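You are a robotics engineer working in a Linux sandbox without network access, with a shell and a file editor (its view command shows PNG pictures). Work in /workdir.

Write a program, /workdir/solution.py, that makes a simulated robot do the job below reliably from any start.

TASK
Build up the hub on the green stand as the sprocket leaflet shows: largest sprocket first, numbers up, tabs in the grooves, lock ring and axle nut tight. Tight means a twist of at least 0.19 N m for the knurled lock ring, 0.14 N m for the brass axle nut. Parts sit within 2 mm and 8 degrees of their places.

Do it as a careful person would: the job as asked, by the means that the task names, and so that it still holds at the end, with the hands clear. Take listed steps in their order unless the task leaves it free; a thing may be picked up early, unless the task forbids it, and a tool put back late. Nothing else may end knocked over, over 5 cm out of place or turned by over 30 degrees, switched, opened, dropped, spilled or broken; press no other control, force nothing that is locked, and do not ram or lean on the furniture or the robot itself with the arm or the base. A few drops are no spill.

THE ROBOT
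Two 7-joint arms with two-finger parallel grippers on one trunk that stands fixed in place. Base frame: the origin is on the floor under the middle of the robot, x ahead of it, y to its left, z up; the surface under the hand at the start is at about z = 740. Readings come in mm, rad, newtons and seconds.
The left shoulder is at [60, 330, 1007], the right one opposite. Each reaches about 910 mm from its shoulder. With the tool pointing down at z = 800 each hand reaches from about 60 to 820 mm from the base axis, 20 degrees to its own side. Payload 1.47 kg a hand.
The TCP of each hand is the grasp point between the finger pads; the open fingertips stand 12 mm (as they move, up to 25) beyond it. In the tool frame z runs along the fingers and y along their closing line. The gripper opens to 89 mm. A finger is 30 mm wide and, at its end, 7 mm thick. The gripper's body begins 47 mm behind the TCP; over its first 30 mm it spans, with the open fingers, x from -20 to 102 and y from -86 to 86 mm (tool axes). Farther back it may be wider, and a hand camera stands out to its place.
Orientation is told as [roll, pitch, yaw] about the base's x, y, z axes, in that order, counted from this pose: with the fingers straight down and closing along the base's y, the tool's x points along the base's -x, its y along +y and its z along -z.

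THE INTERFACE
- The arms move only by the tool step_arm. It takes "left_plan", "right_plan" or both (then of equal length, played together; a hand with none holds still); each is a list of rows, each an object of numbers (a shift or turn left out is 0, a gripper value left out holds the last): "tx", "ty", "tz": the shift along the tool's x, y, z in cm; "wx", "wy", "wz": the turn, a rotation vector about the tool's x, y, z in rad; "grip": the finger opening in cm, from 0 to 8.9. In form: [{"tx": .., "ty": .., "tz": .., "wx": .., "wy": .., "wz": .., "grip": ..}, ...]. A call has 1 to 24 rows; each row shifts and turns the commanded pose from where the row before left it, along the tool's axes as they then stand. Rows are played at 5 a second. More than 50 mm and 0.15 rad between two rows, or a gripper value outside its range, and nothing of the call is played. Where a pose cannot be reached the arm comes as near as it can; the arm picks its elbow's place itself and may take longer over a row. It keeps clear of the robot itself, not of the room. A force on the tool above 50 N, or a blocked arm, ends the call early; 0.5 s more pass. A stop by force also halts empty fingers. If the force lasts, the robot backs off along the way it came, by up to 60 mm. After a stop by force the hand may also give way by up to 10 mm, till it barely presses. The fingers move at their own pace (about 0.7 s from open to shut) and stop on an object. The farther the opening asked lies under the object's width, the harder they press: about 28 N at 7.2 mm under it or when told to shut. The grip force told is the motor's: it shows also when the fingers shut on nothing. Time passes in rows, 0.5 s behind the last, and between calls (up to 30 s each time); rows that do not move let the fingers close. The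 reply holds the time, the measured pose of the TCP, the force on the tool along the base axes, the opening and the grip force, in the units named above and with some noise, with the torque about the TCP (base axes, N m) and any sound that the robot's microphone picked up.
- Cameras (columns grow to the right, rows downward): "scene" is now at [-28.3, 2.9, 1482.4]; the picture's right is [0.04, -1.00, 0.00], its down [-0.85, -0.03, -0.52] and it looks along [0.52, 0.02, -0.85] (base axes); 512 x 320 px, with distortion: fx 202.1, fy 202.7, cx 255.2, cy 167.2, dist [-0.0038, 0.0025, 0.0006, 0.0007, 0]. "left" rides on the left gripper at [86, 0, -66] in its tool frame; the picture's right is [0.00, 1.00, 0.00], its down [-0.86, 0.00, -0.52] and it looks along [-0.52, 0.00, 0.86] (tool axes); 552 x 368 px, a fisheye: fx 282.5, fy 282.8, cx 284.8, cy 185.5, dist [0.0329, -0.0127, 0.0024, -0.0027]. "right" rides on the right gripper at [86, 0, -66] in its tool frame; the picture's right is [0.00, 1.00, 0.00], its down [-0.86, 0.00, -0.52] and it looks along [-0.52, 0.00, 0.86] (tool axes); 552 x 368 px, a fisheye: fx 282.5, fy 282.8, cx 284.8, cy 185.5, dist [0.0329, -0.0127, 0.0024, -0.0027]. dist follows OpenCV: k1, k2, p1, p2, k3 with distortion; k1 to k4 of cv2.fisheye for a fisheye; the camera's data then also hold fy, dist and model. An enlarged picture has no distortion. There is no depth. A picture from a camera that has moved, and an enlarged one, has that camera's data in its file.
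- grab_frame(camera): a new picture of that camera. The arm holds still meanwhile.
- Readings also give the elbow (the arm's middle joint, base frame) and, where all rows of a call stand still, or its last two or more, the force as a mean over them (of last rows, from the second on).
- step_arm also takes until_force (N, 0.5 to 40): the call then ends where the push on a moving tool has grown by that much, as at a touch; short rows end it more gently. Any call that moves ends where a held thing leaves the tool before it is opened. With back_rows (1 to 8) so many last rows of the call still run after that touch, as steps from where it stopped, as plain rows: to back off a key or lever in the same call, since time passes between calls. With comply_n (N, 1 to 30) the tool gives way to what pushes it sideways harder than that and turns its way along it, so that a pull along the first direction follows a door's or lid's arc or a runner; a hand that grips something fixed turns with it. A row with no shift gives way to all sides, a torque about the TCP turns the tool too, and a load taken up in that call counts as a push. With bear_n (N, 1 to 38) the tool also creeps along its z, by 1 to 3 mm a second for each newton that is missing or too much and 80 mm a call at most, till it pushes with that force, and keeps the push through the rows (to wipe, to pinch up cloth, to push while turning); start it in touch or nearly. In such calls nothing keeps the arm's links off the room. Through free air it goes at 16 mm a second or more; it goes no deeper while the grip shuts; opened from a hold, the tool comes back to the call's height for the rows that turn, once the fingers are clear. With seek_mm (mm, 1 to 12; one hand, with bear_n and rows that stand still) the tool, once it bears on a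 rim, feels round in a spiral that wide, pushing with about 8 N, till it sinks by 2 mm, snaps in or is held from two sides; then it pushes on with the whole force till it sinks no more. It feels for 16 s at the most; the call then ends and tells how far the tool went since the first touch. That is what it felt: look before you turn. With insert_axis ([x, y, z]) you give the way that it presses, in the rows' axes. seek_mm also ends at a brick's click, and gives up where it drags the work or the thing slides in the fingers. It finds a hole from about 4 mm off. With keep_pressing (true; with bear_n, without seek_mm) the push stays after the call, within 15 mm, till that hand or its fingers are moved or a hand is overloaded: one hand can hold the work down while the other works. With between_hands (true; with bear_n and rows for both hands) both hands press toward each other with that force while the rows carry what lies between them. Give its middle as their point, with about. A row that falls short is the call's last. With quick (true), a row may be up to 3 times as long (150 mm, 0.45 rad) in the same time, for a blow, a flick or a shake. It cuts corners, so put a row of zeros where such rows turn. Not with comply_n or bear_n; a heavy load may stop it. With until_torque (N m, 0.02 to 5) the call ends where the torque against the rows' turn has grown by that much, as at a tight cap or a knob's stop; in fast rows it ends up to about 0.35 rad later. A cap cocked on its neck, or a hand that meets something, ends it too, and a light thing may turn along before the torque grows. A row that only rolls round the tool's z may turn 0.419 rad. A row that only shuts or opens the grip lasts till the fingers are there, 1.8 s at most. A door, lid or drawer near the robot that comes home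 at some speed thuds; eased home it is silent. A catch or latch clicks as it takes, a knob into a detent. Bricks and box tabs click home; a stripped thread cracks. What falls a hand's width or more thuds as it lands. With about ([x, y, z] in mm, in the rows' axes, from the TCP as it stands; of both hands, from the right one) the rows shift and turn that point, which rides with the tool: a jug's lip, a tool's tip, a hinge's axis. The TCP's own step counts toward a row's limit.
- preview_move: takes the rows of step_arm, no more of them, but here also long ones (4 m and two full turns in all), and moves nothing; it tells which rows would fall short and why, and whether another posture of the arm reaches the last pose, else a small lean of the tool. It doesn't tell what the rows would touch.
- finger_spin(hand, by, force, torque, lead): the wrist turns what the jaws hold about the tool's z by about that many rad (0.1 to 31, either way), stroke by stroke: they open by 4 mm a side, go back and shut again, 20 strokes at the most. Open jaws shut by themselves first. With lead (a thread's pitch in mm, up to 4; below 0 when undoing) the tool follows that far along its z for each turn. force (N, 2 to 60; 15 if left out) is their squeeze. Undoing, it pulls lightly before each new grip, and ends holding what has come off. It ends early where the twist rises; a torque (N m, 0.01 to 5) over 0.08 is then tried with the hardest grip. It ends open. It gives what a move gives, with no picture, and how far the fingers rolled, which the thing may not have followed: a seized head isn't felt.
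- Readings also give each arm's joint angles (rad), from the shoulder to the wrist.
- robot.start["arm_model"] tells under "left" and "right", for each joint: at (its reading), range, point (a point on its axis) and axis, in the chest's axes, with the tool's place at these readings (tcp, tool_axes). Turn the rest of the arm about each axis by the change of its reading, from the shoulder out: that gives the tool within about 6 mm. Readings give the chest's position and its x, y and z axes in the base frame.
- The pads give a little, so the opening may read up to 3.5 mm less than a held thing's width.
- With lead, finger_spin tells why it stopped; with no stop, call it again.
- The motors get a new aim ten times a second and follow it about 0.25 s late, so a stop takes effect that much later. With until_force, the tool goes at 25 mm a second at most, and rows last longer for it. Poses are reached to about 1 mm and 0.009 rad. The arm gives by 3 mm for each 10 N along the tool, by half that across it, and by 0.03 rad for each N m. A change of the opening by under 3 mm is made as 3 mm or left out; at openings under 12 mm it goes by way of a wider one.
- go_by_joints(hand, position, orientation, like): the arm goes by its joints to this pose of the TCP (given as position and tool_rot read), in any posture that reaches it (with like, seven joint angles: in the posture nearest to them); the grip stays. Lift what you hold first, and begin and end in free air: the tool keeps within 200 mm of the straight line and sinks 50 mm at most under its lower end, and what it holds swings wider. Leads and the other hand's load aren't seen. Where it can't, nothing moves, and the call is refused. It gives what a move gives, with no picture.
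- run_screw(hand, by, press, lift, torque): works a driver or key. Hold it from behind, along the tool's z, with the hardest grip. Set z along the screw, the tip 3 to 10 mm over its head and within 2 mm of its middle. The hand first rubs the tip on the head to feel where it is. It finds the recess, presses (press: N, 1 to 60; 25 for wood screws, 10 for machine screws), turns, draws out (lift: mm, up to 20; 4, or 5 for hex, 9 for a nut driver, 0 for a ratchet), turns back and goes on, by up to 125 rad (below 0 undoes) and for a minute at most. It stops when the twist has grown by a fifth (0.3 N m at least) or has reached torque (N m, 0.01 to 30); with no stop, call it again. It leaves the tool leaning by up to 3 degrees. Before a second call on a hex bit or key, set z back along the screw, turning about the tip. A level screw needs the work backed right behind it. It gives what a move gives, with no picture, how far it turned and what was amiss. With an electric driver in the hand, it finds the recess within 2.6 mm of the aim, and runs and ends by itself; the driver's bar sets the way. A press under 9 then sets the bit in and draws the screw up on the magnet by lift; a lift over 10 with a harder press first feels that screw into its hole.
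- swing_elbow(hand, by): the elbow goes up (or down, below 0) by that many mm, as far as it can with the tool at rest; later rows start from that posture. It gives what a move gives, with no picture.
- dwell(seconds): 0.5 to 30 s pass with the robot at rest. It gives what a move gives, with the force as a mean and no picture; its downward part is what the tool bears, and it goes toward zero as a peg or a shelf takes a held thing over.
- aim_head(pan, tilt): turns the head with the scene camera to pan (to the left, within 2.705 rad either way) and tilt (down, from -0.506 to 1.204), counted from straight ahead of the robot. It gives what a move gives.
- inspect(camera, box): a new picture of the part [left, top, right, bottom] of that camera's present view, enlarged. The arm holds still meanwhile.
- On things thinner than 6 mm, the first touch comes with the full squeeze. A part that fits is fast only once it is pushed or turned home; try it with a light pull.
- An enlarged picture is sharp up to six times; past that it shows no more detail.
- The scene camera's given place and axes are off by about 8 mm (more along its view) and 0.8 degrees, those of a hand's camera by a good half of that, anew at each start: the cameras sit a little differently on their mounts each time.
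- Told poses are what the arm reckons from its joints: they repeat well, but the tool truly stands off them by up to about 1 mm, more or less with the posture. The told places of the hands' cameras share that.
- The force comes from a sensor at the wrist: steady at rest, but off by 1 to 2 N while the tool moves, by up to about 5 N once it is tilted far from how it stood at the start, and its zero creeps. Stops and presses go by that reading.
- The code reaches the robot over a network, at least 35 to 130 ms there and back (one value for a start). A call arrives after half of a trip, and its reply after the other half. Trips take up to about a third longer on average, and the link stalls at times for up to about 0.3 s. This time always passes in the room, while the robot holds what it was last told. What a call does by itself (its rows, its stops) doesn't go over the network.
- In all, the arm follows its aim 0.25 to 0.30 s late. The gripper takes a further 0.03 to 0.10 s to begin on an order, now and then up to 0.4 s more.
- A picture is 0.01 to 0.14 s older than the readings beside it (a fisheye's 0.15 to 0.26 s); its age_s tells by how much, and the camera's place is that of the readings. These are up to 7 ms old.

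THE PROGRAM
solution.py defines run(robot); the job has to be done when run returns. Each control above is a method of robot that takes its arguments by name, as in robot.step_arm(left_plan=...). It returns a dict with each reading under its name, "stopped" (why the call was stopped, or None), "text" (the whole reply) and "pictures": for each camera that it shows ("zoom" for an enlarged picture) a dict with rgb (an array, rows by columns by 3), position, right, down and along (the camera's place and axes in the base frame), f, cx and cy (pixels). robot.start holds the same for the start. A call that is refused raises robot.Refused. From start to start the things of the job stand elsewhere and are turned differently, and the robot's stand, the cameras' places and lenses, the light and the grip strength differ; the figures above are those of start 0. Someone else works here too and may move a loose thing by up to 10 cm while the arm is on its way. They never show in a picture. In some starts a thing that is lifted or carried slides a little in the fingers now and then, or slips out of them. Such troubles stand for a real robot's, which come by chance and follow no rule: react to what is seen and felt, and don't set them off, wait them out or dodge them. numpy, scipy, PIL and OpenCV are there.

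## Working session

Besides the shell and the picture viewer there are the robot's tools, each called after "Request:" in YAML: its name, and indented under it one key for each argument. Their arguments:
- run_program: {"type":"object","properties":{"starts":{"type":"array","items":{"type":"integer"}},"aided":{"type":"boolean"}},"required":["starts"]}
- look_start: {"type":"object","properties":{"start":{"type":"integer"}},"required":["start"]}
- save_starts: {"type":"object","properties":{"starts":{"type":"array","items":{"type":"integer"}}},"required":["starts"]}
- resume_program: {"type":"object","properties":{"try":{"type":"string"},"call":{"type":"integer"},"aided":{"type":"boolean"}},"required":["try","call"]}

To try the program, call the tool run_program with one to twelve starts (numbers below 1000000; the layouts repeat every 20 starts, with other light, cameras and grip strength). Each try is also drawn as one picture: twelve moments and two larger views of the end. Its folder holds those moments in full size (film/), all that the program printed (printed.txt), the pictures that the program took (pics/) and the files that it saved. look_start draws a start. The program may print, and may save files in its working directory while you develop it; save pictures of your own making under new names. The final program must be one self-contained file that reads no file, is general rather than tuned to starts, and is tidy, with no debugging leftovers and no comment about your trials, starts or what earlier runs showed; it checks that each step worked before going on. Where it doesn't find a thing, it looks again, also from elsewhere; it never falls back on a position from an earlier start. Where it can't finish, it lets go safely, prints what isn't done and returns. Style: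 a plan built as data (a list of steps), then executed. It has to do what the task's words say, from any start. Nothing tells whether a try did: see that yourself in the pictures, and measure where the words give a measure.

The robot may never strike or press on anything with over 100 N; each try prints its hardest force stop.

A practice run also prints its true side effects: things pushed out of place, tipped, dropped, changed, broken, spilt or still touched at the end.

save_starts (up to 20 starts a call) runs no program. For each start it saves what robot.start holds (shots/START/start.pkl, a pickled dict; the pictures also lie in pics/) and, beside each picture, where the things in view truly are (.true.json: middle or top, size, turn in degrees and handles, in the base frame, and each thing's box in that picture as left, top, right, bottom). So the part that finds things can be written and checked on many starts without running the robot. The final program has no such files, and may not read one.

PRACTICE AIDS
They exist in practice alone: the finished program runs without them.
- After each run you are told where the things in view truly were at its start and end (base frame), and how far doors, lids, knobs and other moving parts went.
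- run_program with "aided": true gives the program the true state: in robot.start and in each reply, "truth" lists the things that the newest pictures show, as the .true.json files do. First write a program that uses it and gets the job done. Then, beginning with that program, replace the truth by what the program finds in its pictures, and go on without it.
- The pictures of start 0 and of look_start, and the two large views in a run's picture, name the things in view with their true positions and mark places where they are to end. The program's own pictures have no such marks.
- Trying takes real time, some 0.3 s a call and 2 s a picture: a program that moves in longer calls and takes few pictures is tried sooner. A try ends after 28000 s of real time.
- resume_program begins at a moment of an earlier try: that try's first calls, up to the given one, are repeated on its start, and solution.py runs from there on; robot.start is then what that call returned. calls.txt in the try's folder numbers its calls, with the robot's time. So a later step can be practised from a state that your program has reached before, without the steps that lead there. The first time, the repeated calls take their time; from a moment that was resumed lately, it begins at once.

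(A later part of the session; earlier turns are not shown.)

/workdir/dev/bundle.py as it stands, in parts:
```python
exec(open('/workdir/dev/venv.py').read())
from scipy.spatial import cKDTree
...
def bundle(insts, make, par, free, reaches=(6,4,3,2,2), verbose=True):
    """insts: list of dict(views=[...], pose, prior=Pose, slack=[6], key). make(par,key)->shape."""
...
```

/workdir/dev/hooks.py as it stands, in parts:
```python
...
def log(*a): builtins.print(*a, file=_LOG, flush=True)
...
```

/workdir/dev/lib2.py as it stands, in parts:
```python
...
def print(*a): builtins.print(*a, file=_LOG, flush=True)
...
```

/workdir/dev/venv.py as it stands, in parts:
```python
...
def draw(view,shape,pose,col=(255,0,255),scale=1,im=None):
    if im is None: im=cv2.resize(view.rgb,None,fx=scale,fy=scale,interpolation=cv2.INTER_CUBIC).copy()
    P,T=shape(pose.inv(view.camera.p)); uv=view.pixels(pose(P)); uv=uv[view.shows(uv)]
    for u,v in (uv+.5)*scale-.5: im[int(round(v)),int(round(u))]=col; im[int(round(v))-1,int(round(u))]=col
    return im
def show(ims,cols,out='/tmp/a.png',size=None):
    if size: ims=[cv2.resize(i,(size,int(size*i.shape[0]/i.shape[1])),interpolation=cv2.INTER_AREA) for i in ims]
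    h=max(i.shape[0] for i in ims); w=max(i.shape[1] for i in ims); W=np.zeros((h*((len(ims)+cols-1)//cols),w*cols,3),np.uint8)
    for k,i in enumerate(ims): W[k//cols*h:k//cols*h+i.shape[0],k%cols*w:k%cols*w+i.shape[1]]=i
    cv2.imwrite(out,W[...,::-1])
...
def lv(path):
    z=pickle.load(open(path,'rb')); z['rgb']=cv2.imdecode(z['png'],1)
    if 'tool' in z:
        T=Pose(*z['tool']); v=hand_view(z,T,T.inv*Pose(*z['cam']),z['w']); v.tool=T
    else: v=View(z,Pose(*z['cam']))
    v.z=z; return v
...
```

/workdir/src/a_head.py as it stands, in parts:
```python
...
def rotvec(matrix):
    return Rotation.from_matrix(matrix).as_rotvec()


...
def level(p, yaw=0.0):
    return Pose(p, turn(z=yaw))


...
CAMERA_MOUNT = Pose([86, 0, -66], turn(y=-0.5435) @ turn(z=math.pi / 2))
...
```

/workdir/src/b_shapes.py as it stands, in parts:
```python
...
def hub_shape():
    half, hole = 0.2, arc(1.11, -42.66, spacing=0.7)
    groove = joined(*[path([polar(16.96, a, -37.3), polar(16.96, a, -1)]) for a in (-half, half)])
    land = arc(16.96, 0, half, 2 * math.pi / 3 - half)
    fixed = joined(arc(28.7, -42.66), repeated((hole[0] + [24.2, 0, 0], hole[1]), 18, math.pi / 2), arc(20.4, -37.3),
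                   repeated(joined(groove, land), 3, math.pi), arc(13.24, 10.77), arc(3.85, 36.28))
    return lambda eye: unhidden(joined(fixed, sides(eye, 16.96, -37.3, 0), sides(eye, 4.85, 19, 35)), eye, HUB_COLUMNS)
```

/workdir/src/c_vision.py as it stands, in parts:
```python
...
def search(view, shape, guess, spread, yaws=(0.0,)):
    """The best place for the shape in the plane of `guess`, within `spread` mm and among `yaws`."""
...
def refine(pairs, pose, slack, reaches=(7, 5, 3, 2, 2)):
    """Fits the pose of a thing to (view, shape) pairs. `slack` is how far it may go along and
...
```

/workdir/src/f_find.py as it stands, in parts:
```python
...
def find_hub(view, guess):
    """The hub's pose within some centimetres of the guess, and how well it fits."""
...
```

Request:
run_program:
  starts: [10,11,12,13,14,15,16,17,18,19]
  aided: true

```text
start 10: the program ran to its end; ended at 69 s after 41 calls; force stops 0; side effects: none; picture: runs/025_start10/film.png
truly, at the start (base frame, mm): spoke guard middle [468.0, 270.0, 762.0], turned -90.0 degrees; twenty-eight-tooth sprocket middle [472.0, 120.0, 762.0], turned -90.0 degrees; spacer ring middle [252.0, 181.0, 760.0], turned -90.0 degrees; twenty-four-tooth sprocket middle [475.0, -340.0, 762.0], turned -90.0 degrees; spacer ring middle [258.0, 111.0, 760.0], turned -90.0 degrees; twenty-one-tooth sprocket middle [310.0, 265.0, 762.0], turned -90.0 degrees; spacer ring middle [258.0, 41.0, 760.0], turned -90.0 degrees; nineteen-tooth sprocket middle [485.0, -210.0, 762.0], turned -90.0 degrees; spacer ring middle [258.0, -123.0, 760.0], turned -90.0 degrees; seventeen-tooth sprocket middle [345.0, 139.0, 762.0], turned -90.0 degrees; spacer ring middle [265.0, -191.0, 760.0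], turned -90.0 degrees; fifteen-tooth sprocket middle [385.0, -191.0, 762.0], turned -90.0 degrees; spacer ring middle [268.0, -259.0, 760.0], turned -90.0 degrees; thirteen-tooth sprocket middle [262.0, -41.0, 762.0], turned -90.0 degrees; spacer ring middle [280.0, -327.0, 760.0], turned -90.0 degrees; twelve-tooth sprocket middle [368.0, -286.0, 762.0], turned -90.0 degrees
truly, at the end (base frame, mm): spoke guard middle [468.0, 270.0, 762.0], turned -90.0 degrees; twenty-eight-tooth sprocket middle [472.0, 120.0, 762.0], turned -90.0 degrees; spacer ring middle [252.0, 181.0, 760.0], turned -90.0 degrees; twenty-four-tooth sprocket middle [475.0, -340.0, 762.0], turned -90.0 degrees; spacer ring middle [258.0, 111.0, 760.0], turned -90.0 degrees; twenty-one-tooth sprocket middle [310.0, 265.0, 762.0], turned -90.0 degrees; spacer ring middle [258.0, 41.0, 760.0], turned -90.0 degrees; nineteen-tooth sprocket middle [485.0, -210.0, 762.0], turned -90.0 degrees; spacer ring middle [258.0, -123.0, 760.0], turned -90.0 degrees; seventeen-tooth sprocket middle [345.0, 139.0, 762.0], turned -90.0 degrees; spacer ring middle [265.0, -191.0, 760.0], turned -90.0 degrees; fifteen-tooth sprocket middle [385.0, -191.0, 762.0], turned -90.0 degrees; spacer ring middle [268.0, -259.0, 760.0], turned -90.0 degrees; thirteen-tooth sprocket middle [262.0, -41.0, 762.0], turned -90.0 degrees; spacer ring middle [280.0, -327.0, 760.0], turned -90.0 degrees; twelve-tooth sprocket middle [368.0, -286.0, 762.0], turned -90.0 degrees

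start 11: the program ran to its end; ended at 76 s after 42 calls; force stops 0; side effects: none; picture: runs/025_start11/film.png
truly, at the start (base frame, mm): spoke guard middle [618.0, 320.0, 762.0], turned -90.0 degrees; twenty-eight-tooth sprocket middle [622.0, 170.0, 762.0], turned -90.0 degrees; spacer ring middle [402.0, 232.0, 760.0], turned -90.0 degrees; twenty-four-tooth sprocket middle [625.0, -290.0, 762.0], turned -90.0 degrees; spacer ring middle [408.0, 162.0, 760.0], turned -90.0 degrees; twenty-one-tooth sprocket middle [460.0, 315.0, 762.0], turned -90.0 degrees; spacer ring middle [408.0, 92.0, 760.0], turned -90.0 degrees; nineteen-tooth sprocket middle [635.0, -160.0, 762.0], turned -90.0 degrees; spacer ring middle [408.0, -72.0, 760.0], turned -90.0 degrees; seventeen-tooth sprocket middle [495.0, 189.0, 762.0], turned -90.0 degrees; spacer ring middle [415.0, -140.0, 760.0], turned -90.0 degrees; fifteen-tooth sprocket middle [535.0, -141.0, 762.0], turned -90.0 degrees; spacer ring middle [418.0, -208.0, 760.0], turned -90.0 degrees; thirteen-tooth sprocket middle [412.0, 9.0, 762.0], turned -90.0 degrees; spacer ring middle [430.0, -276.0, 760.0], turned -90.0 degrees; twelve-tooth sprocket middle [518.0, -236.0, 762.0], turned -90.0 degrees
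truly, at the end (base frame, mm): spoke guard middle [618.0, 320.0, 762.0], turned -90.0 degrees; twenty-eight-tooth sprocket middle [622.0, 170.0, 762.0], turned -90.0 degrees; spacer ring middle [402.0, 232.0, 760.0], turned -90.0 degrees; twenty-four-tooth sprocket middle [625.0, -290.0, 762.0], turned -90.0 degrees; spacer ring middle [408.0, 162.0, 760.0], turned -90.0 degrees; twenty-one-tooth sprocket middle [460.0, 315.0, 762.0], turned -90.0 degrees; spacer ring middle [408.0, 92.0, 760.0], turned -90.0 degrees; nineteen-tooth sprocket middle [635.0, -160.0, 762.0], turned -90.0 degrees; spacer ring middle [408.0, -72.0, 760.0], turned -90.0 degrees; seventeen-tooth sprocket middle [495.0, 189.0, 762.0], turned -90.0 degrees; spacer ring middle [415.0, -140.0, 760.0], turned -90.0 degrees; fifteen-tooth sprocket middle [535.0, -141.0, 762.0], turned -90.0 degrees; spacer ring middle [418.0, -208.0, 760.0], turned -90.0 degrees; thirteen-tooth sprocket middle [412.0, 9.0, 762.0], turned -90.0 degrees; spacer ring middle [430.0, -276.0, 760.0], turned -90.0 degrees; twelve-tooth sprocket middle [518.0, -236.0, 762.0], turned -90.0 degrees

start 12: the program ran to its end; ended at 78 s after 41 calls; force stops 0; side effects: none; picture: runs/025_start12/film.png
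truly, at the start (base frame, mm): spoke guard middle [618.0, 220.0, 762.0], turned -90.0 degrees; twenty-eight-tooth sprocket middle [622.0, 70.0, 762.0], turned -90.0 degrees; spacer ring middle [402.0, 132.0, 760.0], turned -90.0 degrees; twenty-four-tooth sprocket middle [625.0, -390.0, 762.0], turned -90.0 degrees; spacer ring middle [408.0, 62.0, 760.0], turned -90.0 degrees; twenty-one-tooth sprocket middle [460.0, 215.0, 762.0], turned -90.0 degrees; spacer ring middle [408.0, -8.0, 760.0], turned -90.0 degrees; nineteen-tooth sprocket middle [635.0, -260.0, 762.0], turned -90.0 degrees; spacer ring middle [408.0, -172.0, 760.0], turned -90.0 degrees; seventeen-tooth sprocket middle [495.0, 89.0, 762.0], turned -90.0 degrees; spacer ring middle [415.0, -240.0, 760.0], turned -90.0 degrees; fifteen-tooth sprocket middle [535.0, -241.0, 762.0], turned -90.0 degrees; spacer ring middle [418.0, -308.0, 760.0], turned -90.0 degrees; thirteen-tooth sprocket middle [412.0, -91.0, 762.0], turned -90.0 degrees; spacer ring middle [430.0, -376.0, 760.0], turned -90.0 degrees; twelve-tooth sprocket middle [518.0, -336.0, 762.0], turned -90.0 degrees
truly, at the end (base frame, mm): spoke guard middle [618.0, 220.0, 762.0], turned -90.0 degrees; twenty-eight-tooth sprocket middle [622.0, 70.0, 762.0], turned -90.0 degrees; spacer ring middle [402.0, 132.0, 760.0], turned -90.0 degrees; twenty-four-tooth sprocket middle [625.0, -390.0, 762.0], turned -90.0 degrees; spacer ring middle [408.0, 62.0, 760.0], turned -90.0 degrees; twenty-one-tooth sprocket middle [460.0, 215.0, 762.0], turned -90.0 degrees; spacer ring middle [408.0, -8.0, 760.0], turned -90.0 degrees; nineteen-tooth sprocket middle [635.0, -260.0, 762.0], turned -90.0 degrees; spacer ring middle [408.0, -172.0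, 760.0], turned -90.0 degrees; seventeen-tooth sprocket middle [495.0, 89.0, 762.0], turned -90.0 degrees; spacer ring middle [415.0, -240.0, 760.0], turned -90.0 degrees; fifteen-tooth sprocket middle [535.0, -241.0, 762.0], turned -90.0 degrees; spacer ring middle [418.0, -308.0, 760.0], turned -90.0 degrees; thirteen-tooth sprocket middle [412.0, -91.0, 762.0], turned -90.0 degrees; spacer ring middle [430.0, -376.0, 760.0], turned -90.0 degrees; twelve-tooth sprocket middle [518.0, -336.0, 762.0], turned -90.0 degrees

start 13: the program ran to its end; ended at 74 s after 42 calls; force stops 0; side effects: none; picture: runs/025_start13/film.png
truly, at the start (base frame, mm): spoke guard middle [468.0, 320.0, 762.0], turned -90.0 degrees; twenty-eight-tooth sprocket middle [472.0, 170.0, 762.0], turned -90.0 degrees; spacer ring middle [252.0, 231.0, 760.0], turned -90.0 degrees; twenty-four-tooth sprocket middle [475.0, -290.0, 762.0], turned -90.0 degrees; spacer ring middle [258.0, 161.0, 760.0], turned -90.0 degrees; twenty-one-tooth sprocket middle [310.0, 315.0, 762.0], turned -90.0 degrees; spacer ring middle [258.0, 91.0, 760.0], turned -90.0 degrees; nineteen-tooth sprocket middle [485.0, -160.0, 762.0], turned -90.0 degrees; spacer ring middle [258.0, -73.0, 760.0], turned -90.0 degrees; seventeen-tooth sprocket middle [345.0, 189.0, 762.0], turned -90.0 degrees; spacer ring middle [265.0, -141.0, 760.0], turned -90.0 degrees; fifteen-tooth sprocket middle [385.0, -141.0, 762.0], turned -90.0 degrees; spacer ring middle [268.0, -209.0, 760.0], turned -90.0 degrees; thirteen-tooth sprocket middle [262.0, 9.0, 762.0], turned -90.0 degrees; spacer ring middle [280.0, -277.0, 760.0], turned -90.0 degrees; twelve-tooth sprocket middle [368.0, -236.0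, 762.0], turned -90.0 degrees
truly, at the end (base frame, mm): spoke guard middle [468.0, 320.0, 762.0], turned -90.0 degrees; twenty-eight-tooth sprocket middle [472.0, 170.0, 762.0], turned -90.0 degrees; spacer ring middle [252.0, 231.0, 760.0], turned -90.0 degrees; twenty-four-tooth sprocket middle [475.0, -290.0, 762.0], turned -90.0 degrees; spacer ring middle [258.0, 161.0, 760.0], turned -90.0 degrees; twenty-one-tooth sprocket middle [310.0, 315.0, 762.0], turned -90.0 degrees; spacer ring middle [258.0, 91.0, 760.0], turned -90.0 degrees; nineteen-tooth sprocket middle [485.0, -160.0, 762.0], turned -90.0 degrees; spacer ring middle [258.0, -73.0, 760.0], turned -90.0 degrees; seventeen-tooth sprocket middle [345.0, 189.0, 762.0], turned -90.0 degrees; spacer ring middle [265.0, -141.0, 760.0], turned -90.0 degrees; fifteen-tooth sprocket middle [385.0, -141.0, 762.0], turned -90.0 degrees; spacer ring middle [268.0, -209.0, 760.0], turned -90.0 degrees; thirteen-tooth sprocket middle [262.0, 9.0, 762.0], turned -90.0 degrees; spacer ring middle [280.0, -277.0, 760.0], turned -90.0 degrees; twelve-tooth sprocket middle [368.0, -236.0, 762.0], turned -90.0 degrees

start 14: the program crashed; ended at 25 s after 22 calls; force stops 0; side effects: none; picture: runs/025_start14/film.png
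truly, at the start (base frame, mm): spoke guard middle [468.0, 320.0, 762.0], turned -90.0 degrees; twenty-eight-tooth sprocket middle [472.0, 170.0, 762.0], turned -90.0 degrees; spacer ring middle [252.0, 231.0, 760.0], turned -90.0 degrees; twenty-four-tooth sprocket middle [475.0, -290.0, 762.0], turned -90.0 degrees; spacer ring middle [258.0, 161.0, 760.0], turned -90.0 degrees; twenty-one-tooth sprocket middle [310.0, 315.0, 762.0], turned -90.0 degrees; spacer ring middle [258.0, 91.0, 760.0], turned -90.0 degrees; nineteen-tooth sprocket middle [485.0, -160.0, 762.0], turned -90.0 degrees; spacer ring middle [258.0, -73.0, 760.0], turned -90.0 degrees; seventeen-tooth sprocket middle [345.0, 189.0, 762.0], turned -90.0 degrees; spacer ring middle [265.0, -141.0, 760.0], turned -90.0 degrees; fifteen-tooth sprocket middle [385.0, -141.0, 762.0], turned -90.0 degrees; spacer ring middle [268.0, -209.0, 760.0], turned -90.0 degrees; thirteen-tooth sprocket middle [262.0, 9.0, 762.0], turned -90.0 degrees; spacer ring middle [280.0, -277.0, 760.0], turned -90.0 degrees; twelve-tooth sprocket middle [368.0, -236.0, 762.0], turned -90.0 degrees
truly, at the end (base frame, mm): spoke guard middle [468.0, 320.0, 762.0], turned -90.0 degrees; twenty-eight-tooth sprocket middle [472.0, 170.0, 762.0], turned -90.0 degrees; spacer ring middle [252.0, 231.0, 760.0], turned -90.0 degrees; twenty-four-tooth sprocket middle [475.0, -290.0, 762.0], turned -90.0 degrees; spacer ring middle [258.0, 161.0, 760.0], turned -90.0 degrees; twenty-one-tooth sprocket middle [310.0, 315.0, 762.0], turned -90.0 degrees; spacer ring middle [258.0, 91.0, 760.0], turned -90.0 degrees; nineteen-tooth sprocket middle [485.0, -160.0, 762.0], turned -90.0 degrees; spacer ring middle [258.0,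 -73.0, 760.0], turned -90.0 degrees; seventeen-tooth sprocket middle [345.0, 189.0, 762.0], turned -90.0 degrees; spacer ring middle [265.0, -141.0, 760.0], turned -90.0 degrees; fifteen-tooth sprocket middle [385.0, -141.0, 762.0], turned -90.0 degrees; spacer ring middle [268.0, -209.0, 760.0], turned -90.0 degrees; thirteen-tooth sprocket middle [262.0, 9.0, 762.0], turned -90.0 degrees; spacer ring middle [280.0, -277.0, 760.0], turned -90.0 degrees; twelve-tooth sprocket middle [368.0, -236.0, 762.0], turned -90.0 degrees
Traceback (most recent call last):
  File "solution.py", line 1114, in run
    J = Job(robot, build_plan()); J.prepare()
                                  ~~~~~~~~~^^
  File "solution.py", line 832, in prepare
    self.measure_hub(arm)
    ~~~~~~~~~~~~~~~~^^^^^
  File "solution.py", line 820, in measure_hub
    raise Trouble("the hub is not seen clearly")
<run_path>.Trouble: the hub is not seen clearly

start 15: the program crashed; ended at 70 s after 40 calls; force stops 0; side effects: none; picture: runs/025_start15/film.png
truly, at the start (base frame, mm): spoke guard middle [618.0, 270.0, 762.0], turned -90.0 degrees; twenty-eight-tooth sprocket middle [622.0, 120.0, 762.0], turned -90.0 degrees; spacer ring middle [402.0, 182.0, 760.0], turned -90.0 degrees; twenty-four-tooth sprocket middle [625.0, -340.0, 762.0], turned -90.0 degrees; spacer ring middle [408.0, 112.0, 760.0], turned -90.0 degrees; twenty-one-tooth sprocket middle [460.0, 265.0, 762.0], turned -90.0 degrees; spacer ring middle [408.0, 42.0, 760.0], turned -90.0 degrees; nineteen-tooth sprocket middle [635.0, -210.0, 762.0], turned -90.0 degrees; spacer ring middle [408.0, -122.0, 760.0], turned -90.0 degrees; seventeen-tooth sprocket middle [495.0, 139.0, 762.0], turned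 -90.0 degrees; spacer ring middle [415.0, -190.0, 760.0], turned -90.0 degrees; fifteen-tooth sprocket middle [535.0, -191.0, 762.0], turned -90.0 degrees; spacer ring middle [418.0, -258.0, 760.0], turned -90.0 degrees; thirteen-tooth sprocket middle [412.0, -41.0, 762.0], turned -90.0 degrees; spacer ring middle [430.0, -326.0, 760.0], turned -90.0 degrees; twelve-tooth sprocket middle [518.0, -286.0, 762.0], turned -90.0 degrees
truly, at the end (base frame, mm): spoke guard middle [618.0, 270.0, 762.0], turned -90.0 degrees; twenty-eight-tooth sprocket middle [622.0, 120.0, 762.0], turned -90.0 degrees; spacer ring middle [402.0, 182.0, 760.0], turned -90.0 degrees; twenty-four-tooth sprocket middle [625.0, -340.0, 762.0], turned -90.0 degrees; spacer ring middle [408.0, 112.0, 760.0], turned -90.0 degrees; twenty-one-tooth sprocket middle [460.0, 265.0, 762.0], turned -90.0 degrees; spacer ring middle [408.0, 42.0, 760.0], turned -90.0 degrees; nineteen-tooth sprocket middle [635.0, -210.0, 762.0], turned -90.0 degrees; spacer ring middle [408.0, -122.0, 760.0], turned -90.0 degrees; seventeen-tooth sprocket middle [495.0, 139.0, 762.0], turned -90.0 degrees; spacer ring middle [415.0, -190.0, 760.0], turned -90.0 degrees; fifteen-tooth sprocket middle [535.0, -191.0, 762.0], turned -90.0 degrees; spacer ring middle [418.0, -258.0, 760.0], turned -90.0 degrees; thirteen-tooth sprocket middle [412.0, -41.0, 762.0], turned -90.0 degrees; spacer ring middle [430.0, -326.0, 760.0], turned -90.0 degrees; twelve-tooth sprocket middle [518.0, -286.0, 762.0], turned -90.0 degrees
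Traceback (most recent call last):
  File "solution.py", line 1123, in run
    J.travel(arm, Pose(s.pose.p + [0, 0, 195], tool_axes(h2, -0.2)))
    ~~~~~~~~^^^^^^^^^^^^^^^^^^^^^^^^^^^^^^^^^^^^^^^^^^^^^^^^^^^^^^^^
  File "solution.py", line 789, in travel
    arm.move(arm.aim.at_height(max(height, arm.aim.p[2])), goal.at_height(max(height, goal.p[2])), goal, opening=opening)
    ~~~~~~~~^^^^^^^^^^^^^^^^^^^^^^^^^^^^^^^^^^^^^^^^^^^^^^^^^^^^^^^^^^^^^^^^^^^^^^^^^^^^^^^^^^^^^^^^^^^^^^^^^^^^^^^^^^^^^
  File "solution.py", line 475, in move
    raise Trouble(f"the {self.name} arm did not get there: {stopped or 'out of reach'}")
<run_path>.Trouble: the right arm did not get there: out of reach

start 16: the program ran to its end; ended at 72 s after 42 calls; force stops 0; side effects: none; picture: runs/025_start16/film.png
truly, at the start (base frame, mm): spoke guard middle [518.0, 270.0, 762.0], turned -90.0 degrees; twenty-eight-tooth sprocket middle [522.0, 120.0, 762.0], turned -90.0 degrees; spacer ring middle [302.0, 181.0, 760.0], turned -90.0 degrees; twenty-four-tooth sprocket middle [525.0, -340.0, 762.0], turned -90.0 degrees; spacer ring middle [308.0, 111.0, 760.0], turned -90.0 degrees; twenty-one-tooth sprocket middle [360.0, 265.0, 762.0], turned -90.0 degrees; spacer ring middle [308.0, 41.0, 760.0], turned -90.0 degrees; nineteen-tooth sprocket middle [535.0, -210.0, 762.0], turned -90.0 degrees; spacer ring middle [308.0, -123.0, 760.0], turned -90.0 degrees; seventeen-tooth sprocket middle [395.0, 139.0, 762.0], turned -90.0 degrees; spacer ring middle [315.0, -191.0, 760.0], turned -90.0 degrees; fifteen-tooth sprocket middle [435.0, -191.0, 762.0], turned -90.0 degrees; spacer ring middle [318.0, -259.0, 760.0], turned -90.0 degrees; thirteen-tooth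 sprocket middle [312.0, -41.0, 762.0], turned -90.0 degrees; spacer ring middle [330.0, -327.0, 760.0], turned -90.0 degrees; twelve-tooth sprocket middle [418.0, -286.0, 762.0], turned -90.0 degrees
truly, at the end (base frame, mm): spoke guard middle [518.0, 270.0, 762.0], turned -90.0 degrees; twenty-eight-tooth sprocket middle [522.0, 120.0, 762.0], turned -90.0 degrees; spacer ring middle [302.0, 181.0, 760.0], turned -90.0 degrees; twenty-four-tooth sprocket middle [525.0, -340.0, 762.0], turned -90.0 degrees; spacer ring middle [308.0, 111.0, 760.0], turned -90.0 degrees; twenty-one-tooth sprocket middle [360.0, 265.0, 762.0], turned -90.0 degrees; spacer ring middle [308.0, 41.0, 760.0], turned -90.0 degrees; nineteen-tooth sprocket middle [535.0, -210.0, 762.0], turned -90.0 degrees; spacer ring middle [308.0, -123.0, 760.0], turned -90.0 degrees; seventeen-tooth sprocket middle [395.0, 139.0, 762.0], turned -90.0 degrees; spacer ring middle [315.0, -191.0, 760.0], turned -90.0 degrees; fifteen-tooth sprocket middle [435.0, -191.0, 762.0], turned -90.0 degrees; spacer ring middle [318.0, -259.0, 760.0], turned -90.0 degrees; thirteen-tooth sprocket middle [312.0, -41.0, 762.0], turned -90.0 degrees; spacer ring middle [330.0, -327.0, 760.0], turned -90.0 degrees; twelve-tooth sprocket middle [418.0, -286.0, 762.0], turned -90.0 degrees

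start 17: the program ran to its end; ended at 68 s after 41 calls; force stops 0; side effects: none; picture: runs/025_start17/film.png
truly, at the start (base frame, mm): spoke guard middle [468.0, 270.0, 762.0], turned -90.0 degrees; twenty-eight-tooth sprocket middle [472.0, 120.0, 762.0], turned -90.0 degrees; spacer ring middle [252.0, 181.0, 760.0], turned -90.0 degrees; twenty-four-tooth sprocket middle [475.0, -340.0, 762.0], turned -90.0 degrees; spacer ring middle [258.0, 111.0, 760.0], turned -90.0 degrees; twenty-one-tooth sprocket middle [310.0, 265.0, 762.0], turned -90.0 degrees; spacer ring middle [258.0, 41.0, 760.0], turned -90.0 degrees; nineteen-tooth sprocket middle [485.0, -210.0, 762.0], turned -90.0 degrees; spacer ring middle [258.0, -123.0, 760.0], turned -90.0 degrees; seventeen-tooth sprocket middle [345.0, 139.0, 762.0], turned -90.0 degrees; spacer ring middle [265.0, -191.0, 760.0], turned -90.0 degrees; fifteen-tooth sprocket middle [385.0, -191.0, 762.0], turned -90.0 degrees; spacer ring middle [268.0, -259.0, 760.0], turned -90.0 degrees; thirteen-tooth sprocket middle [262.0, -41.0, 762.0], turned -90.0 degrees; spacer ring middle [280.0, -327.0, 760.0], turned -90.0 degrees; twelve-tooth sprocket middle [368.0, -286.0, 762.0], turned -90.0 degrees
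truly, at the end (base frame, mm): spoke guard middle [468.0, 270.0, 762.0], turned -90.0 degrees; twenty-eight-tooth sprocket middle [472.0, 120.0, 762.0], turned -90.0 degrees; spacer ring middle [252.0, 181.0, 760.0], turned -90.0 degrees; twenty-four-tooth sprocket middle [475.0, -340.0, 762.0], turned -90.0 degrees; spacer ring middle [258.0, 111.0, 760.0], turned -90.0 degrees; twenty-one-tooth sprocket middle [310.0, 265.0, 762.0], turned -90.0 degrees; spacer ring middle [258.0, 41.0, 760.0], turned -90.0 degrees; nineteen-tooth sprocket middle [485.0, -210.0, 762.0], turned -90.0 degrees; spacer ring middle [258.0, -123.0, 760.0], turned -90.0 degrees; seventeen-tooth sprocket middle [345.0, 139.0, 762.0], turned -90.0 degrees; spacer ring middle [265.0, -191.0, 760.0], turned -90.0 degrees; fifteen-tooth sprocket middle [385.0, -191.0, 762.0], turned -90.0 degrees; spacer ring middle [268.0, -259.0, 760.0], turned -90.0 degrees; thirteen-tooth sprocket middle [262.0, -41.0, 762.0], turned -90.0 degrees; spacer ring middle [280.0, -327.0, 760.0], turned -90.0 degrees; twelve-tooth sprocket middle [368.0, -286.0, 762.0], turned -90.0 degrees

start 18: the program ran to its end; ended at 72 s after 41 calls; force stops 0; side effects: none; picture: runs/025_start18/film.png
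truly, at the start (base frame, mm): spoke guard middle [518.0, 270.0, 762.0], turned -90.0 degrees; twenty-eight-tooth sprocket middle [522.0, 120.0, 762.0], turned -90.0 degrees; spacer ring middle [302.0, 181.0, 760.0], turned -90.0 degrees; twenty-four-tooth sprocket middle [525.0, -340.0, 762.0], turned -90.0 degrees; spacer ring middle [308.0, 111.0, 760.0], turned -90.0 degrees; twenty-one-tooth sprocket middle [360.0, 265.0, 762.0], turned -90.0 degrees; spacer ring middle [308.0, 41.0, 760.0], turned -90.0 degrees; nineteen-tooth sprocket middle [535.0, -210.0, 762.0], turned -90.0 degrees; spacer ring middle [308.0, -123.0, 760.0], turned -90.0 degrees; seventeen-tooth sprocket middle [395.0, 139.0, 762.0], turned -90.0 degrees; spacer ring middle [315.0, -191.0, 760.0], turned -90.0 degrees; fifteen-tooth sprocket middle [435.0, -191.0, 762.0], turned -90.0 degrees; spacer ring middle [318.0, -259.0, 760.0], turned -90.0 degrees; thirteen-tooth sprocket middle [312.0, -41.0, 762.0], turned -90.0 degrees; spacer ring middle [330.0, -327.0, 760.0], turned -90.0 degrees; twelve-tooth sprocket middle [418.0, -286.0, 762.0], turned -90.0 degrees
truly, at the end (base frame, mm): spoke guard middle [518.0, 270.0, 762.0], turned -90.0 degrees; twenty-eight-tooth sprocket middle [522.0, 120.0, 762.0], turned -90.0 degrees; spacer ring middle [302.0, 181.0, 760.0], turned -90.0 degrees; twenty-four-tooth sprocket middle [525.0, -340.0, 762.0], turned -90.0 degrees; spacer ring middle [308.0, 111.0, 760.0], turned -90.0 degrees; twenty-one-tooth sprocket middle [360.0, 265.0, 762.0], turned -90.0 degrees; spacer ring middle [308.0, 41.0, 760.0], turned -90.0 degrees; nineteen-tooth sprocket middle [535.0, -210.0, 762.0], turned -90.0 degrees; spacer ring middle [308.0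, -123.0, 760.0], turned -90.0 degrees; seventeen-tooth sprocket middle [395.0, 139.0, 762.0], turned -90.0 degrees; spacer ring middle [315.0, -191.0, 760.0], turned -90.0 degrees; fifteen-tooth sprocket middle [435.0, -191.0, 762.0], turned -90.0 degrees; spacer ring middle [318.0, -259.0, 760.0], turned -90.0 degrees; thirteen-tooth sprocket middle [312.0, -41.0, 762.0], turned -90.0 degrees; spacer ring middle [330.0, -327.0, 760.0], turned -90.0 degrees; twelve-tooth sprocket middle [418.0, -286.0, 762.0], turned -90.0 degrees

start 19: the program ran to its end; ended at 70 s after 41 calls; force stops 0; side effects: none; picture: runs/025_start19/film.png
truly, at the start (base frame, mm): spoke guard middle [618.0, 270.0, 762.0], turned -90.0 degrees; twenty-eight-tooth sprocket middle [622.0, 120.0, 762.0], turned -90.0 degrees; spacer ring middle [402.0, 182.0, 760.0], turned -90.0 degrees; twenty-four-tooth sprocket middle [625.0, -340.0, 762.0], turned -90.0 degrees; spacer ring middle [408.0, 112.0, 760.0], turned -90.0 degrees; twenty-one-tooth sprocket middle [460.0, 265.0, 762.0], turned -90.0 degrees; spacer ring middle [408.0, 42.0, 760.0], turned -90.0 degrees; nineteen-tooth sprocket middle [635.0, -210.0, 762.0], turned -90.0 degrees; spacer ring middle [408.0, -122.0, 760.0], turned -90.0 degrees; seventeen-tooth sprocket middle [495.0, 139.0, 762.0], turned -90.0 degrees; spacer ring middle [415.0, -190.0, 760.0], turned -90.0 degrees; fifteen-tooth sprocket middle [535.0, -191.0, 762.0], turned -90.0 degrees; spacer ring middle [418.0, -258.0, 760.0], turned -90.0 degrees; thirteen-tooth sprocket middle [412.0, -41.0, 762.0], turned -90.0 degrees; spacer ring middle [430.0, -326.0, 760.0], turned -90.0 degrees; twelve-tooth sprocket middle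 [518.0, -286.0, 762.0], turned -90.0 degrees
truly, at the end (base frame, mm): spoke guard middle [618.0, 270.0, 762.0], turned -90.0 degrees; twenty-eight-tooth sprocket middle [622.0, 120.0, 762.0], turned -90.0 degrees; spacer ring middle [402.0, 182.0, 760.0], turned -90.0 degrees; twenty-four-tooth sprocket middle [625.0, -340.0, 762.0], turned -90.0 degrees; spacer ring middle [408.0, 112.0, 760.0], turned -90.0 degrees; twenty-one-tooth sprocket middle [460.0, 265.0, 762.0], turned -90.0 degrees; spacer ring middle [408.0, 42.0, 760.0], turned -90.0 degrees; nineteen-tooth sprocket middle [635.0, -210.0, 762.0], turned -90.0 degrees; spacer ring middle [408.0, -122.0, 760.0], turned -90.0 degrees; seventeen-tooth sprocket middle [495.0, 139.0, 762.0], turned -90.0 degrees; spacer ring middle [415.0, -190.0, 760.0], turned -90.0 degrees; fifteen-tooth sprocket middle [535.0, -191.0, 762.0], turned -90.0 degrees; spacer ring middle [418.0, -258.0, 760.0], turned -90.0 degrees; thirteen-tooth sprocket middle [412.0, -41.0, 762.0], turned -90.0 degrees; spacer ring middle [430.0, -326.0, 760.0], turned -90.0 degrees; twelve-tooth sprocket middle [518.0, -286.0, 762.0], turned -90.0 degrees
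```

```bash
cd /workdir && cat > /tmp/v.py <<'E'
exec(open('/workdir/dev/venv.py').read())
ims=[]
for s in range(20):
    d=glob.glob(f'runs/02[45]_start{s}')[0]; fs=sorted(glob.glob(d+'/v*.pkl'))
    L=open(d+'/log.txt').read().split('\n')
    print(s,[l.strip()[:150] for l in L if '* sleeve' in l or '* hub' in l])
    k=[f for f in fs if int(f[-7:-4])>=38]
    im=lv(k[0] if k else fs[-1]).rgb.copy(); cv2.putText(im,str(s),(10,40),0,1.3,(255,255,0),3); ims.append(im)
show(ims,5,size=340)
E
python3 /tmp/v.py; tail -3 runs/025_start15/log.txt | cut -c1-250
```

```text
0 ['* hub [435.11 -39.59 875.08] 0.0 head error [-4.11 -1.41 -0.  ] [(array([434.3 , -40.46, 875.61]), 0.004), (array([435.11, -39.59, 875.08]), 0.0)]', '* sleeve 0.58[-192.   81.] 0.23[194. 302.] 0.19[201. 248.] 0.19[193. 278.]', '* sleeve [243.29  41.57 761.48] left 1.57 0.0']
1 ['* hub [385.58  59.91 874.76] 0.0 head error [ 4.42  2.09 -0.  ] [(array([384.57,  59.21, 875.84]), -0.012), (array([385.58,  59.91, 874.76]), 0.001)]', '* sleeve 0.45[-119.  390.] 0.25[185. 296.] 0.19[192. 243.] 0.18[185. 272.]', '* sleeve [267.03 449.73 761.16] left 1.57 0.0']
2 ['* hub [435.33   9.49 875.87] 0.0 head error [-12.33  -5.49  -0.  ] [(array([434.98,   9.5 , 875.33]), -0.001), (array([435.33,   9.49, 875.87]), 0.001', '* sleeve 0.53[-28.  84.] 0.24[182. 286.] 0.19[188. 231.] 0.18[188. 339.]', '* sleeve [407.25  93.46 762.27] right -1.31 0.0']
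3 ['* hub [484.91 -39.45 875.3 ] 0.0 head error [ 9.43 -0.12 -0.  ] [(array([485.01, -40.13, 875.26]), -0.007), (array([484.91, -39.45, 875.3 ]), 0.001)]', '* sleeve 0.80[113. -51.] 0.54[114. -52.] 0.24[192. 300.] 0.19[199. 247.] 0.18[198. 354.]', '* sleeve [597.46 -90.36 761.7 ] right -1.57 0.0']
4 ['* hub [534.82  59.95 875.06] 0.0 head error [-10.82   0.05  -0.  ] [(array([534.85,  59.75, 873.97]), -0.004), (array([534.82,  59.95, 875.06]), 0.001', '* sleeve 0.49[88. 15.] 0.25[ 48. -47.] 0.25[196. 296.] 0.20[201. 244.] 0.18[202. 351.] 0.17[194. 271.]', '* sleeve [623.31  75.   761.46] left 3.14 0.0']
5 ['* hub [434.85 -89.59 875.02] 0.0 head error [ 2.15  0.59 -0.  ] [(array([434.82, -89.8 , 874.37]), -0.01), (array([434.85, -89.59, 875.02]), 0.003)]', '* sleeve 0.83[87. 43.] 0.65[84. 42.] 0.23[181. 288.] 0.22[188. 236.] 0.18[181. 264.]', '* sleeve [522.24 -46.37 761.42] right -1.83 0.0']
6 ['* hub [484.1  -89.79 874.29] -0.0 head error [ 6.9  10.79 -0.  ] [(array([484.81, -90.17, 875.88]), -0.012), (array([484.1 , -89.79, 874.29]), -0.0)]', '* sleeve 0.55[-190.  277.] 0.24[190. 298.] 0.21[198. 245.] 0.18[190. 274.]', '* sleeve [294.54 187.5  760.69] left 1.57 0.0']
7 ['* hub [435.16   9.38 874.17] 0.0 head error [ 9.84  8.62 -0.  ] [(array([435.13,  10.02, 875.35]), -0.005), (array([435.16,   9.38, 874.17]), 0.001)]', '* sleeve 0.74[133. -41.] 0.48[132. -42.] 0.23[194. 293.] 0.18[200. 243.] 0.18[202. 349.]', '* sleeve [568.19 -32.01 760.57] right -1.57 0.0']
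8 ['* hub [434.66  60.02 874.71] 0.01 head error [-18.66   6.98  -0.  ] [(array([435.51,  60.45, 875.75]), -0.002), (array([434.66,  60.02, 874.71]), 0.00', '* sleeve 0.62[119. -98.] 0.49[115. -97.] 0.25[181. 288.] 0.20[187. 233.] 0.17[180. 265.]', '* sleeve [553.68 -38.36 761.11] right -1.57 0.0']
9 ['* hub [385.27  10.15 874.96] 0.0 head error [-0.27 29.85 -0.  ] [(array([384.48,  10.17, 874.95]), -0.005), (array([385.27,  10.15, 874.96]), 0.0)]', '* sleeve 0.73[120.  74.] 0.51[120.  74.] 0.23[189. 296.] 0.19[194. 244.] 0.18[188. 272.]', '* sleeve [505.77  84.15 761.36] left 1.57 0.0']
10 ['* hub [385.74 -39.71 875.81] -0.0 head error [ 2.26  0.71 -0.  ] [(array([384.97, -40.21, 875.32]), -0.006), (array([385.74, -39.71, 875.81]), -0.003)', '* sleeve 0.77[-183.   22.] 0.24[184. 289.] 0.19[184. 265.] 0.19[190. 239.]', '* sleeve [202.4  -17.51 762.21] right -1.05 0.0']
11 ['* hub [534.86  10.28 875.  ] -0.0 head error [ 7.14 11.72 -0.  ] [(array([534.86,   9.67, 875.54]), -0.009), (array([534.86,  10.28, 875.  ]), -0.002)', '* sleeve 0.45[-47.  97.] 0.25[187. 287.] 0.21[194. 237.] 0.19[187. 264.]', '* sleeve [488.11 107.66 761.4 ] left 1.31 0.0']
12 ['* hub [534.91 -89.72 875.37] 0.0 head error [10.09 -1.28 -0.  ] [(array([534.85, -89.23, 874.86]), -0.007), (array([534.91, -89.72, 875.37]), 0.005)]', '* sleeve 0.49[ -71. -186.] 0.23[190. 296.] 0.18[196. 350.] 0.18[198. 243.]', '* sleeve [ 464.37 -275.55  761.77] right -1.57 0.0']
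13 ['* hub [385.08  10.05 874.57] -0.0 head error [ 2.92  3.95 -0.  ] [(array([384.96,   9.64, 875.19]), -0.004), (array([385.08,  10.05, 874.57]), -0.001)', '* sleeve 0.56[-80.  69.] 0.23[178. 288.] 0.19[185. 239.] 0.17[183. 341.]', '* sleeve [304.64  79.41 760.97] left 2.88 0.25']
14 []
15 ['* hub [535.05 -39.7  874.93] -0.0 head error [ 6.95 11.7  -0.  ] [(array([534.92, -39.62, 875.08]), -0.01), (array([535.05, -39.7 , 874.93]), -0.001)]', '* sleeve 0.58[95. 56.] 0.46[96. 57.] 0.23[190. 293.] 0.20[197. 241.] 0.18[197. 347.]', '* sleeve [629.59  16.24 761.33] right -1.57 0.0']
16 ['* hub [435.94 -39.93 876.21] -0.0 head error [ 7.06  9.93 -0.  ] [(array([434.54, -40.1 , 875.72]), -0.001), (array([435.94, -39.93, 876.21]), -0.001)', '* sleeve 0.34[-192.  274.] 0.23[187. 297.] 0.19[194. 244.] 0.17[192. 351.]', '* sleeve [243.79 234.02 762.61] left 1.57 0.0']
17 ['* hub [385.18 -39.86 875.8 ] 0.0 head error [-4.18  0.86 -0.  ] [(array([384.83, -40.16, 875.47]), -0.006), (array([385.18, -39.86, 875.8 ]), 0.003)]', '* sleeve 0.78[126.  20.] 0.59[127.  21.] 0.23[183. 297.] 0.19[190. 246.] 0.19[183. 273.]', '* sleeve [511.62 -19.51 762.2 ] right -1.57 0.0']
18 ['* hub [434.67 -39.39 875.1 ] 0.0 head error [ 8.33 -0.61 -0.  ] [(array([434.39, -39.67, 875.52]), -0.004), (array([434.67, -39.39, 875.1 ]), 0.003)]', '* sleeve 0.77[131. -13.] 0.45[130. -13.] 0.23[190. 294.] 0.20[195. 242.] 0.18[189. 270.]', '* sleeve [565.21 -52.49 761.5 ] right -1.57 0.0']
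19 ['* hub [535.14 -39.67 874.4 ] 0.0 head error [14.95 10.19 -0.  ] [(array([534.33, -40.55, 876.05]), -0.01), (array([535.14, -39.67, 874.4 ]), 0.002)]', '* sleeve 0.55[-71. -93.] 0.25[199. 294.] 0.21[205. 241.] 0.18[198. 269.]', '* sleeve [ 463.92 -132.21  760.8 ] right -1.05 0.0']
   * sleeve [629.59  16.24 761.33] right -1.57 0.0
#38 t=67.4 step r n=20  p[629.8, 16.1, 823.0] r[0.0, 0.002, -1.572] F[0.1, 0.1, 0.2] T[0.0, 0.03, -0.01] w=59.5 gf=0.2 q7=-0.881  
#40 t=70.2 step r n=16  p[627.9, 14.8, 953.9] r[0.004, -0.12, -2.293] F[0.0, 0.3, 0.1] T[-0.05, 0.01, 0.0] w=59.5 gf=0.1 q7=-0.262  
```

View /tmp/a.png

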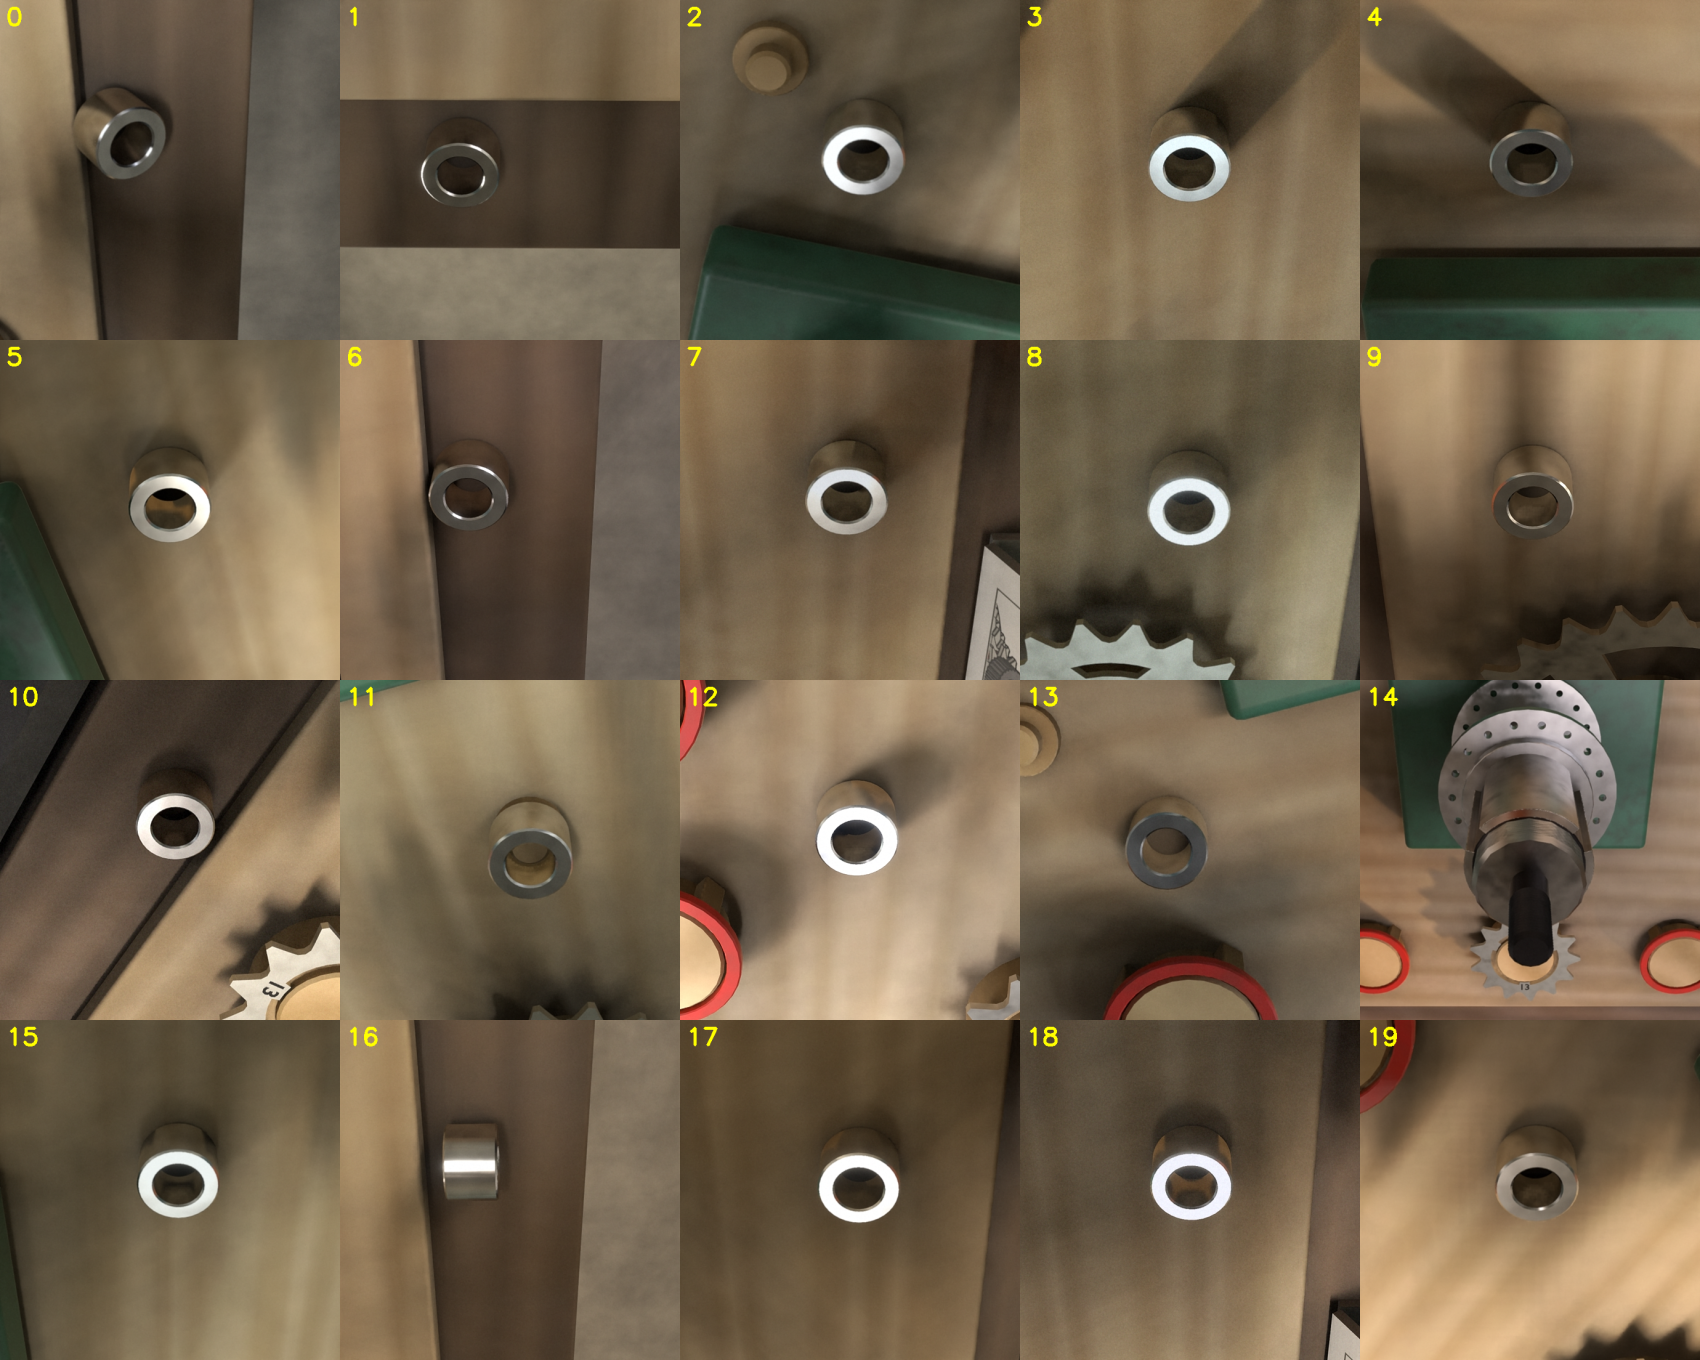

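```bash
cd /workdir && cat > /tmp/v.py <<'E'
exec(open('/workdir/dev/bundle.py').read())
vs=[lv(f'runs/025_start14/v0{n}.pkl') for n in (18,20,22)]
v=vs[0];print((v.tool.inv*v.camera).p, rotvec(CAMERA_MOUNT.R.T@(v.tool.inv*v.camera).R)*57.3)
shape=hub_shape()
p0,s=find_hub(v,level([388,12,874])); print(p0.p,p0.yaw,s)
for w in vs:
    p,s=refine([(w,shape)],search(w,shape,level([385,10,875]),4),[3,3,3,0,0,.05]); print(p.p,p.yaw,s)
p,s=refine([(w,shape) for w in vs[1:]],level([385,10,875]),[3,3,3,0,0,.05]); print(p.p,p.yaw,s)
show([draw(w,shape,p) for w in vs],3)
E
python3 /tmp/v.py; cut -c1-200 runs/025_start14/log.txt | tail -3
```

```text
[ 85.65  -3.58 -71.2 ] [0.12 0.49 0.19]
[384.07  10.07 875.85] 0.006355283395084621 0.7746621055274816
[384.08  10.04 876.  ] 0.006445474559371521 0.7711566257292797
[384.18  10.27 875.26] 0.005534242791040723 0.6622186724677714
[385.29  10.14 875.29] 0.0036081692840599163 0.713937271236998
[384.67  10.16 874.82] -0.017817631250329737 0.47557495289181256
#17 t=17.1 step l n=6  p[397.0, 27.9, 983.6] r[-0.002, 0.001, 1.573] F[-0.1, 0.2, -0.2] T[-0.03, -0.02, -0.01] w=89.0 gf=0.0 q7=-0.883  
#19 t=21.1 step l n=3  p[383.7, 10.0, 945.8] r[-0.002, 0.0, 1.573] F[-0.2, 0.2, 0.0] T[-0.04, -0.02, -0.01] w=89.0 gf=0.0 q7=-0.808  
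#21 t=24.7 step l n=14  p[383.6, 10.3, 945.7] r[-0.003, 0.0, -3.138] F[-0.2, 0.2, -0.1] T[-0.03, -0.04, 0.0] w=89.0 gf=0.0 q7=0.768  
```

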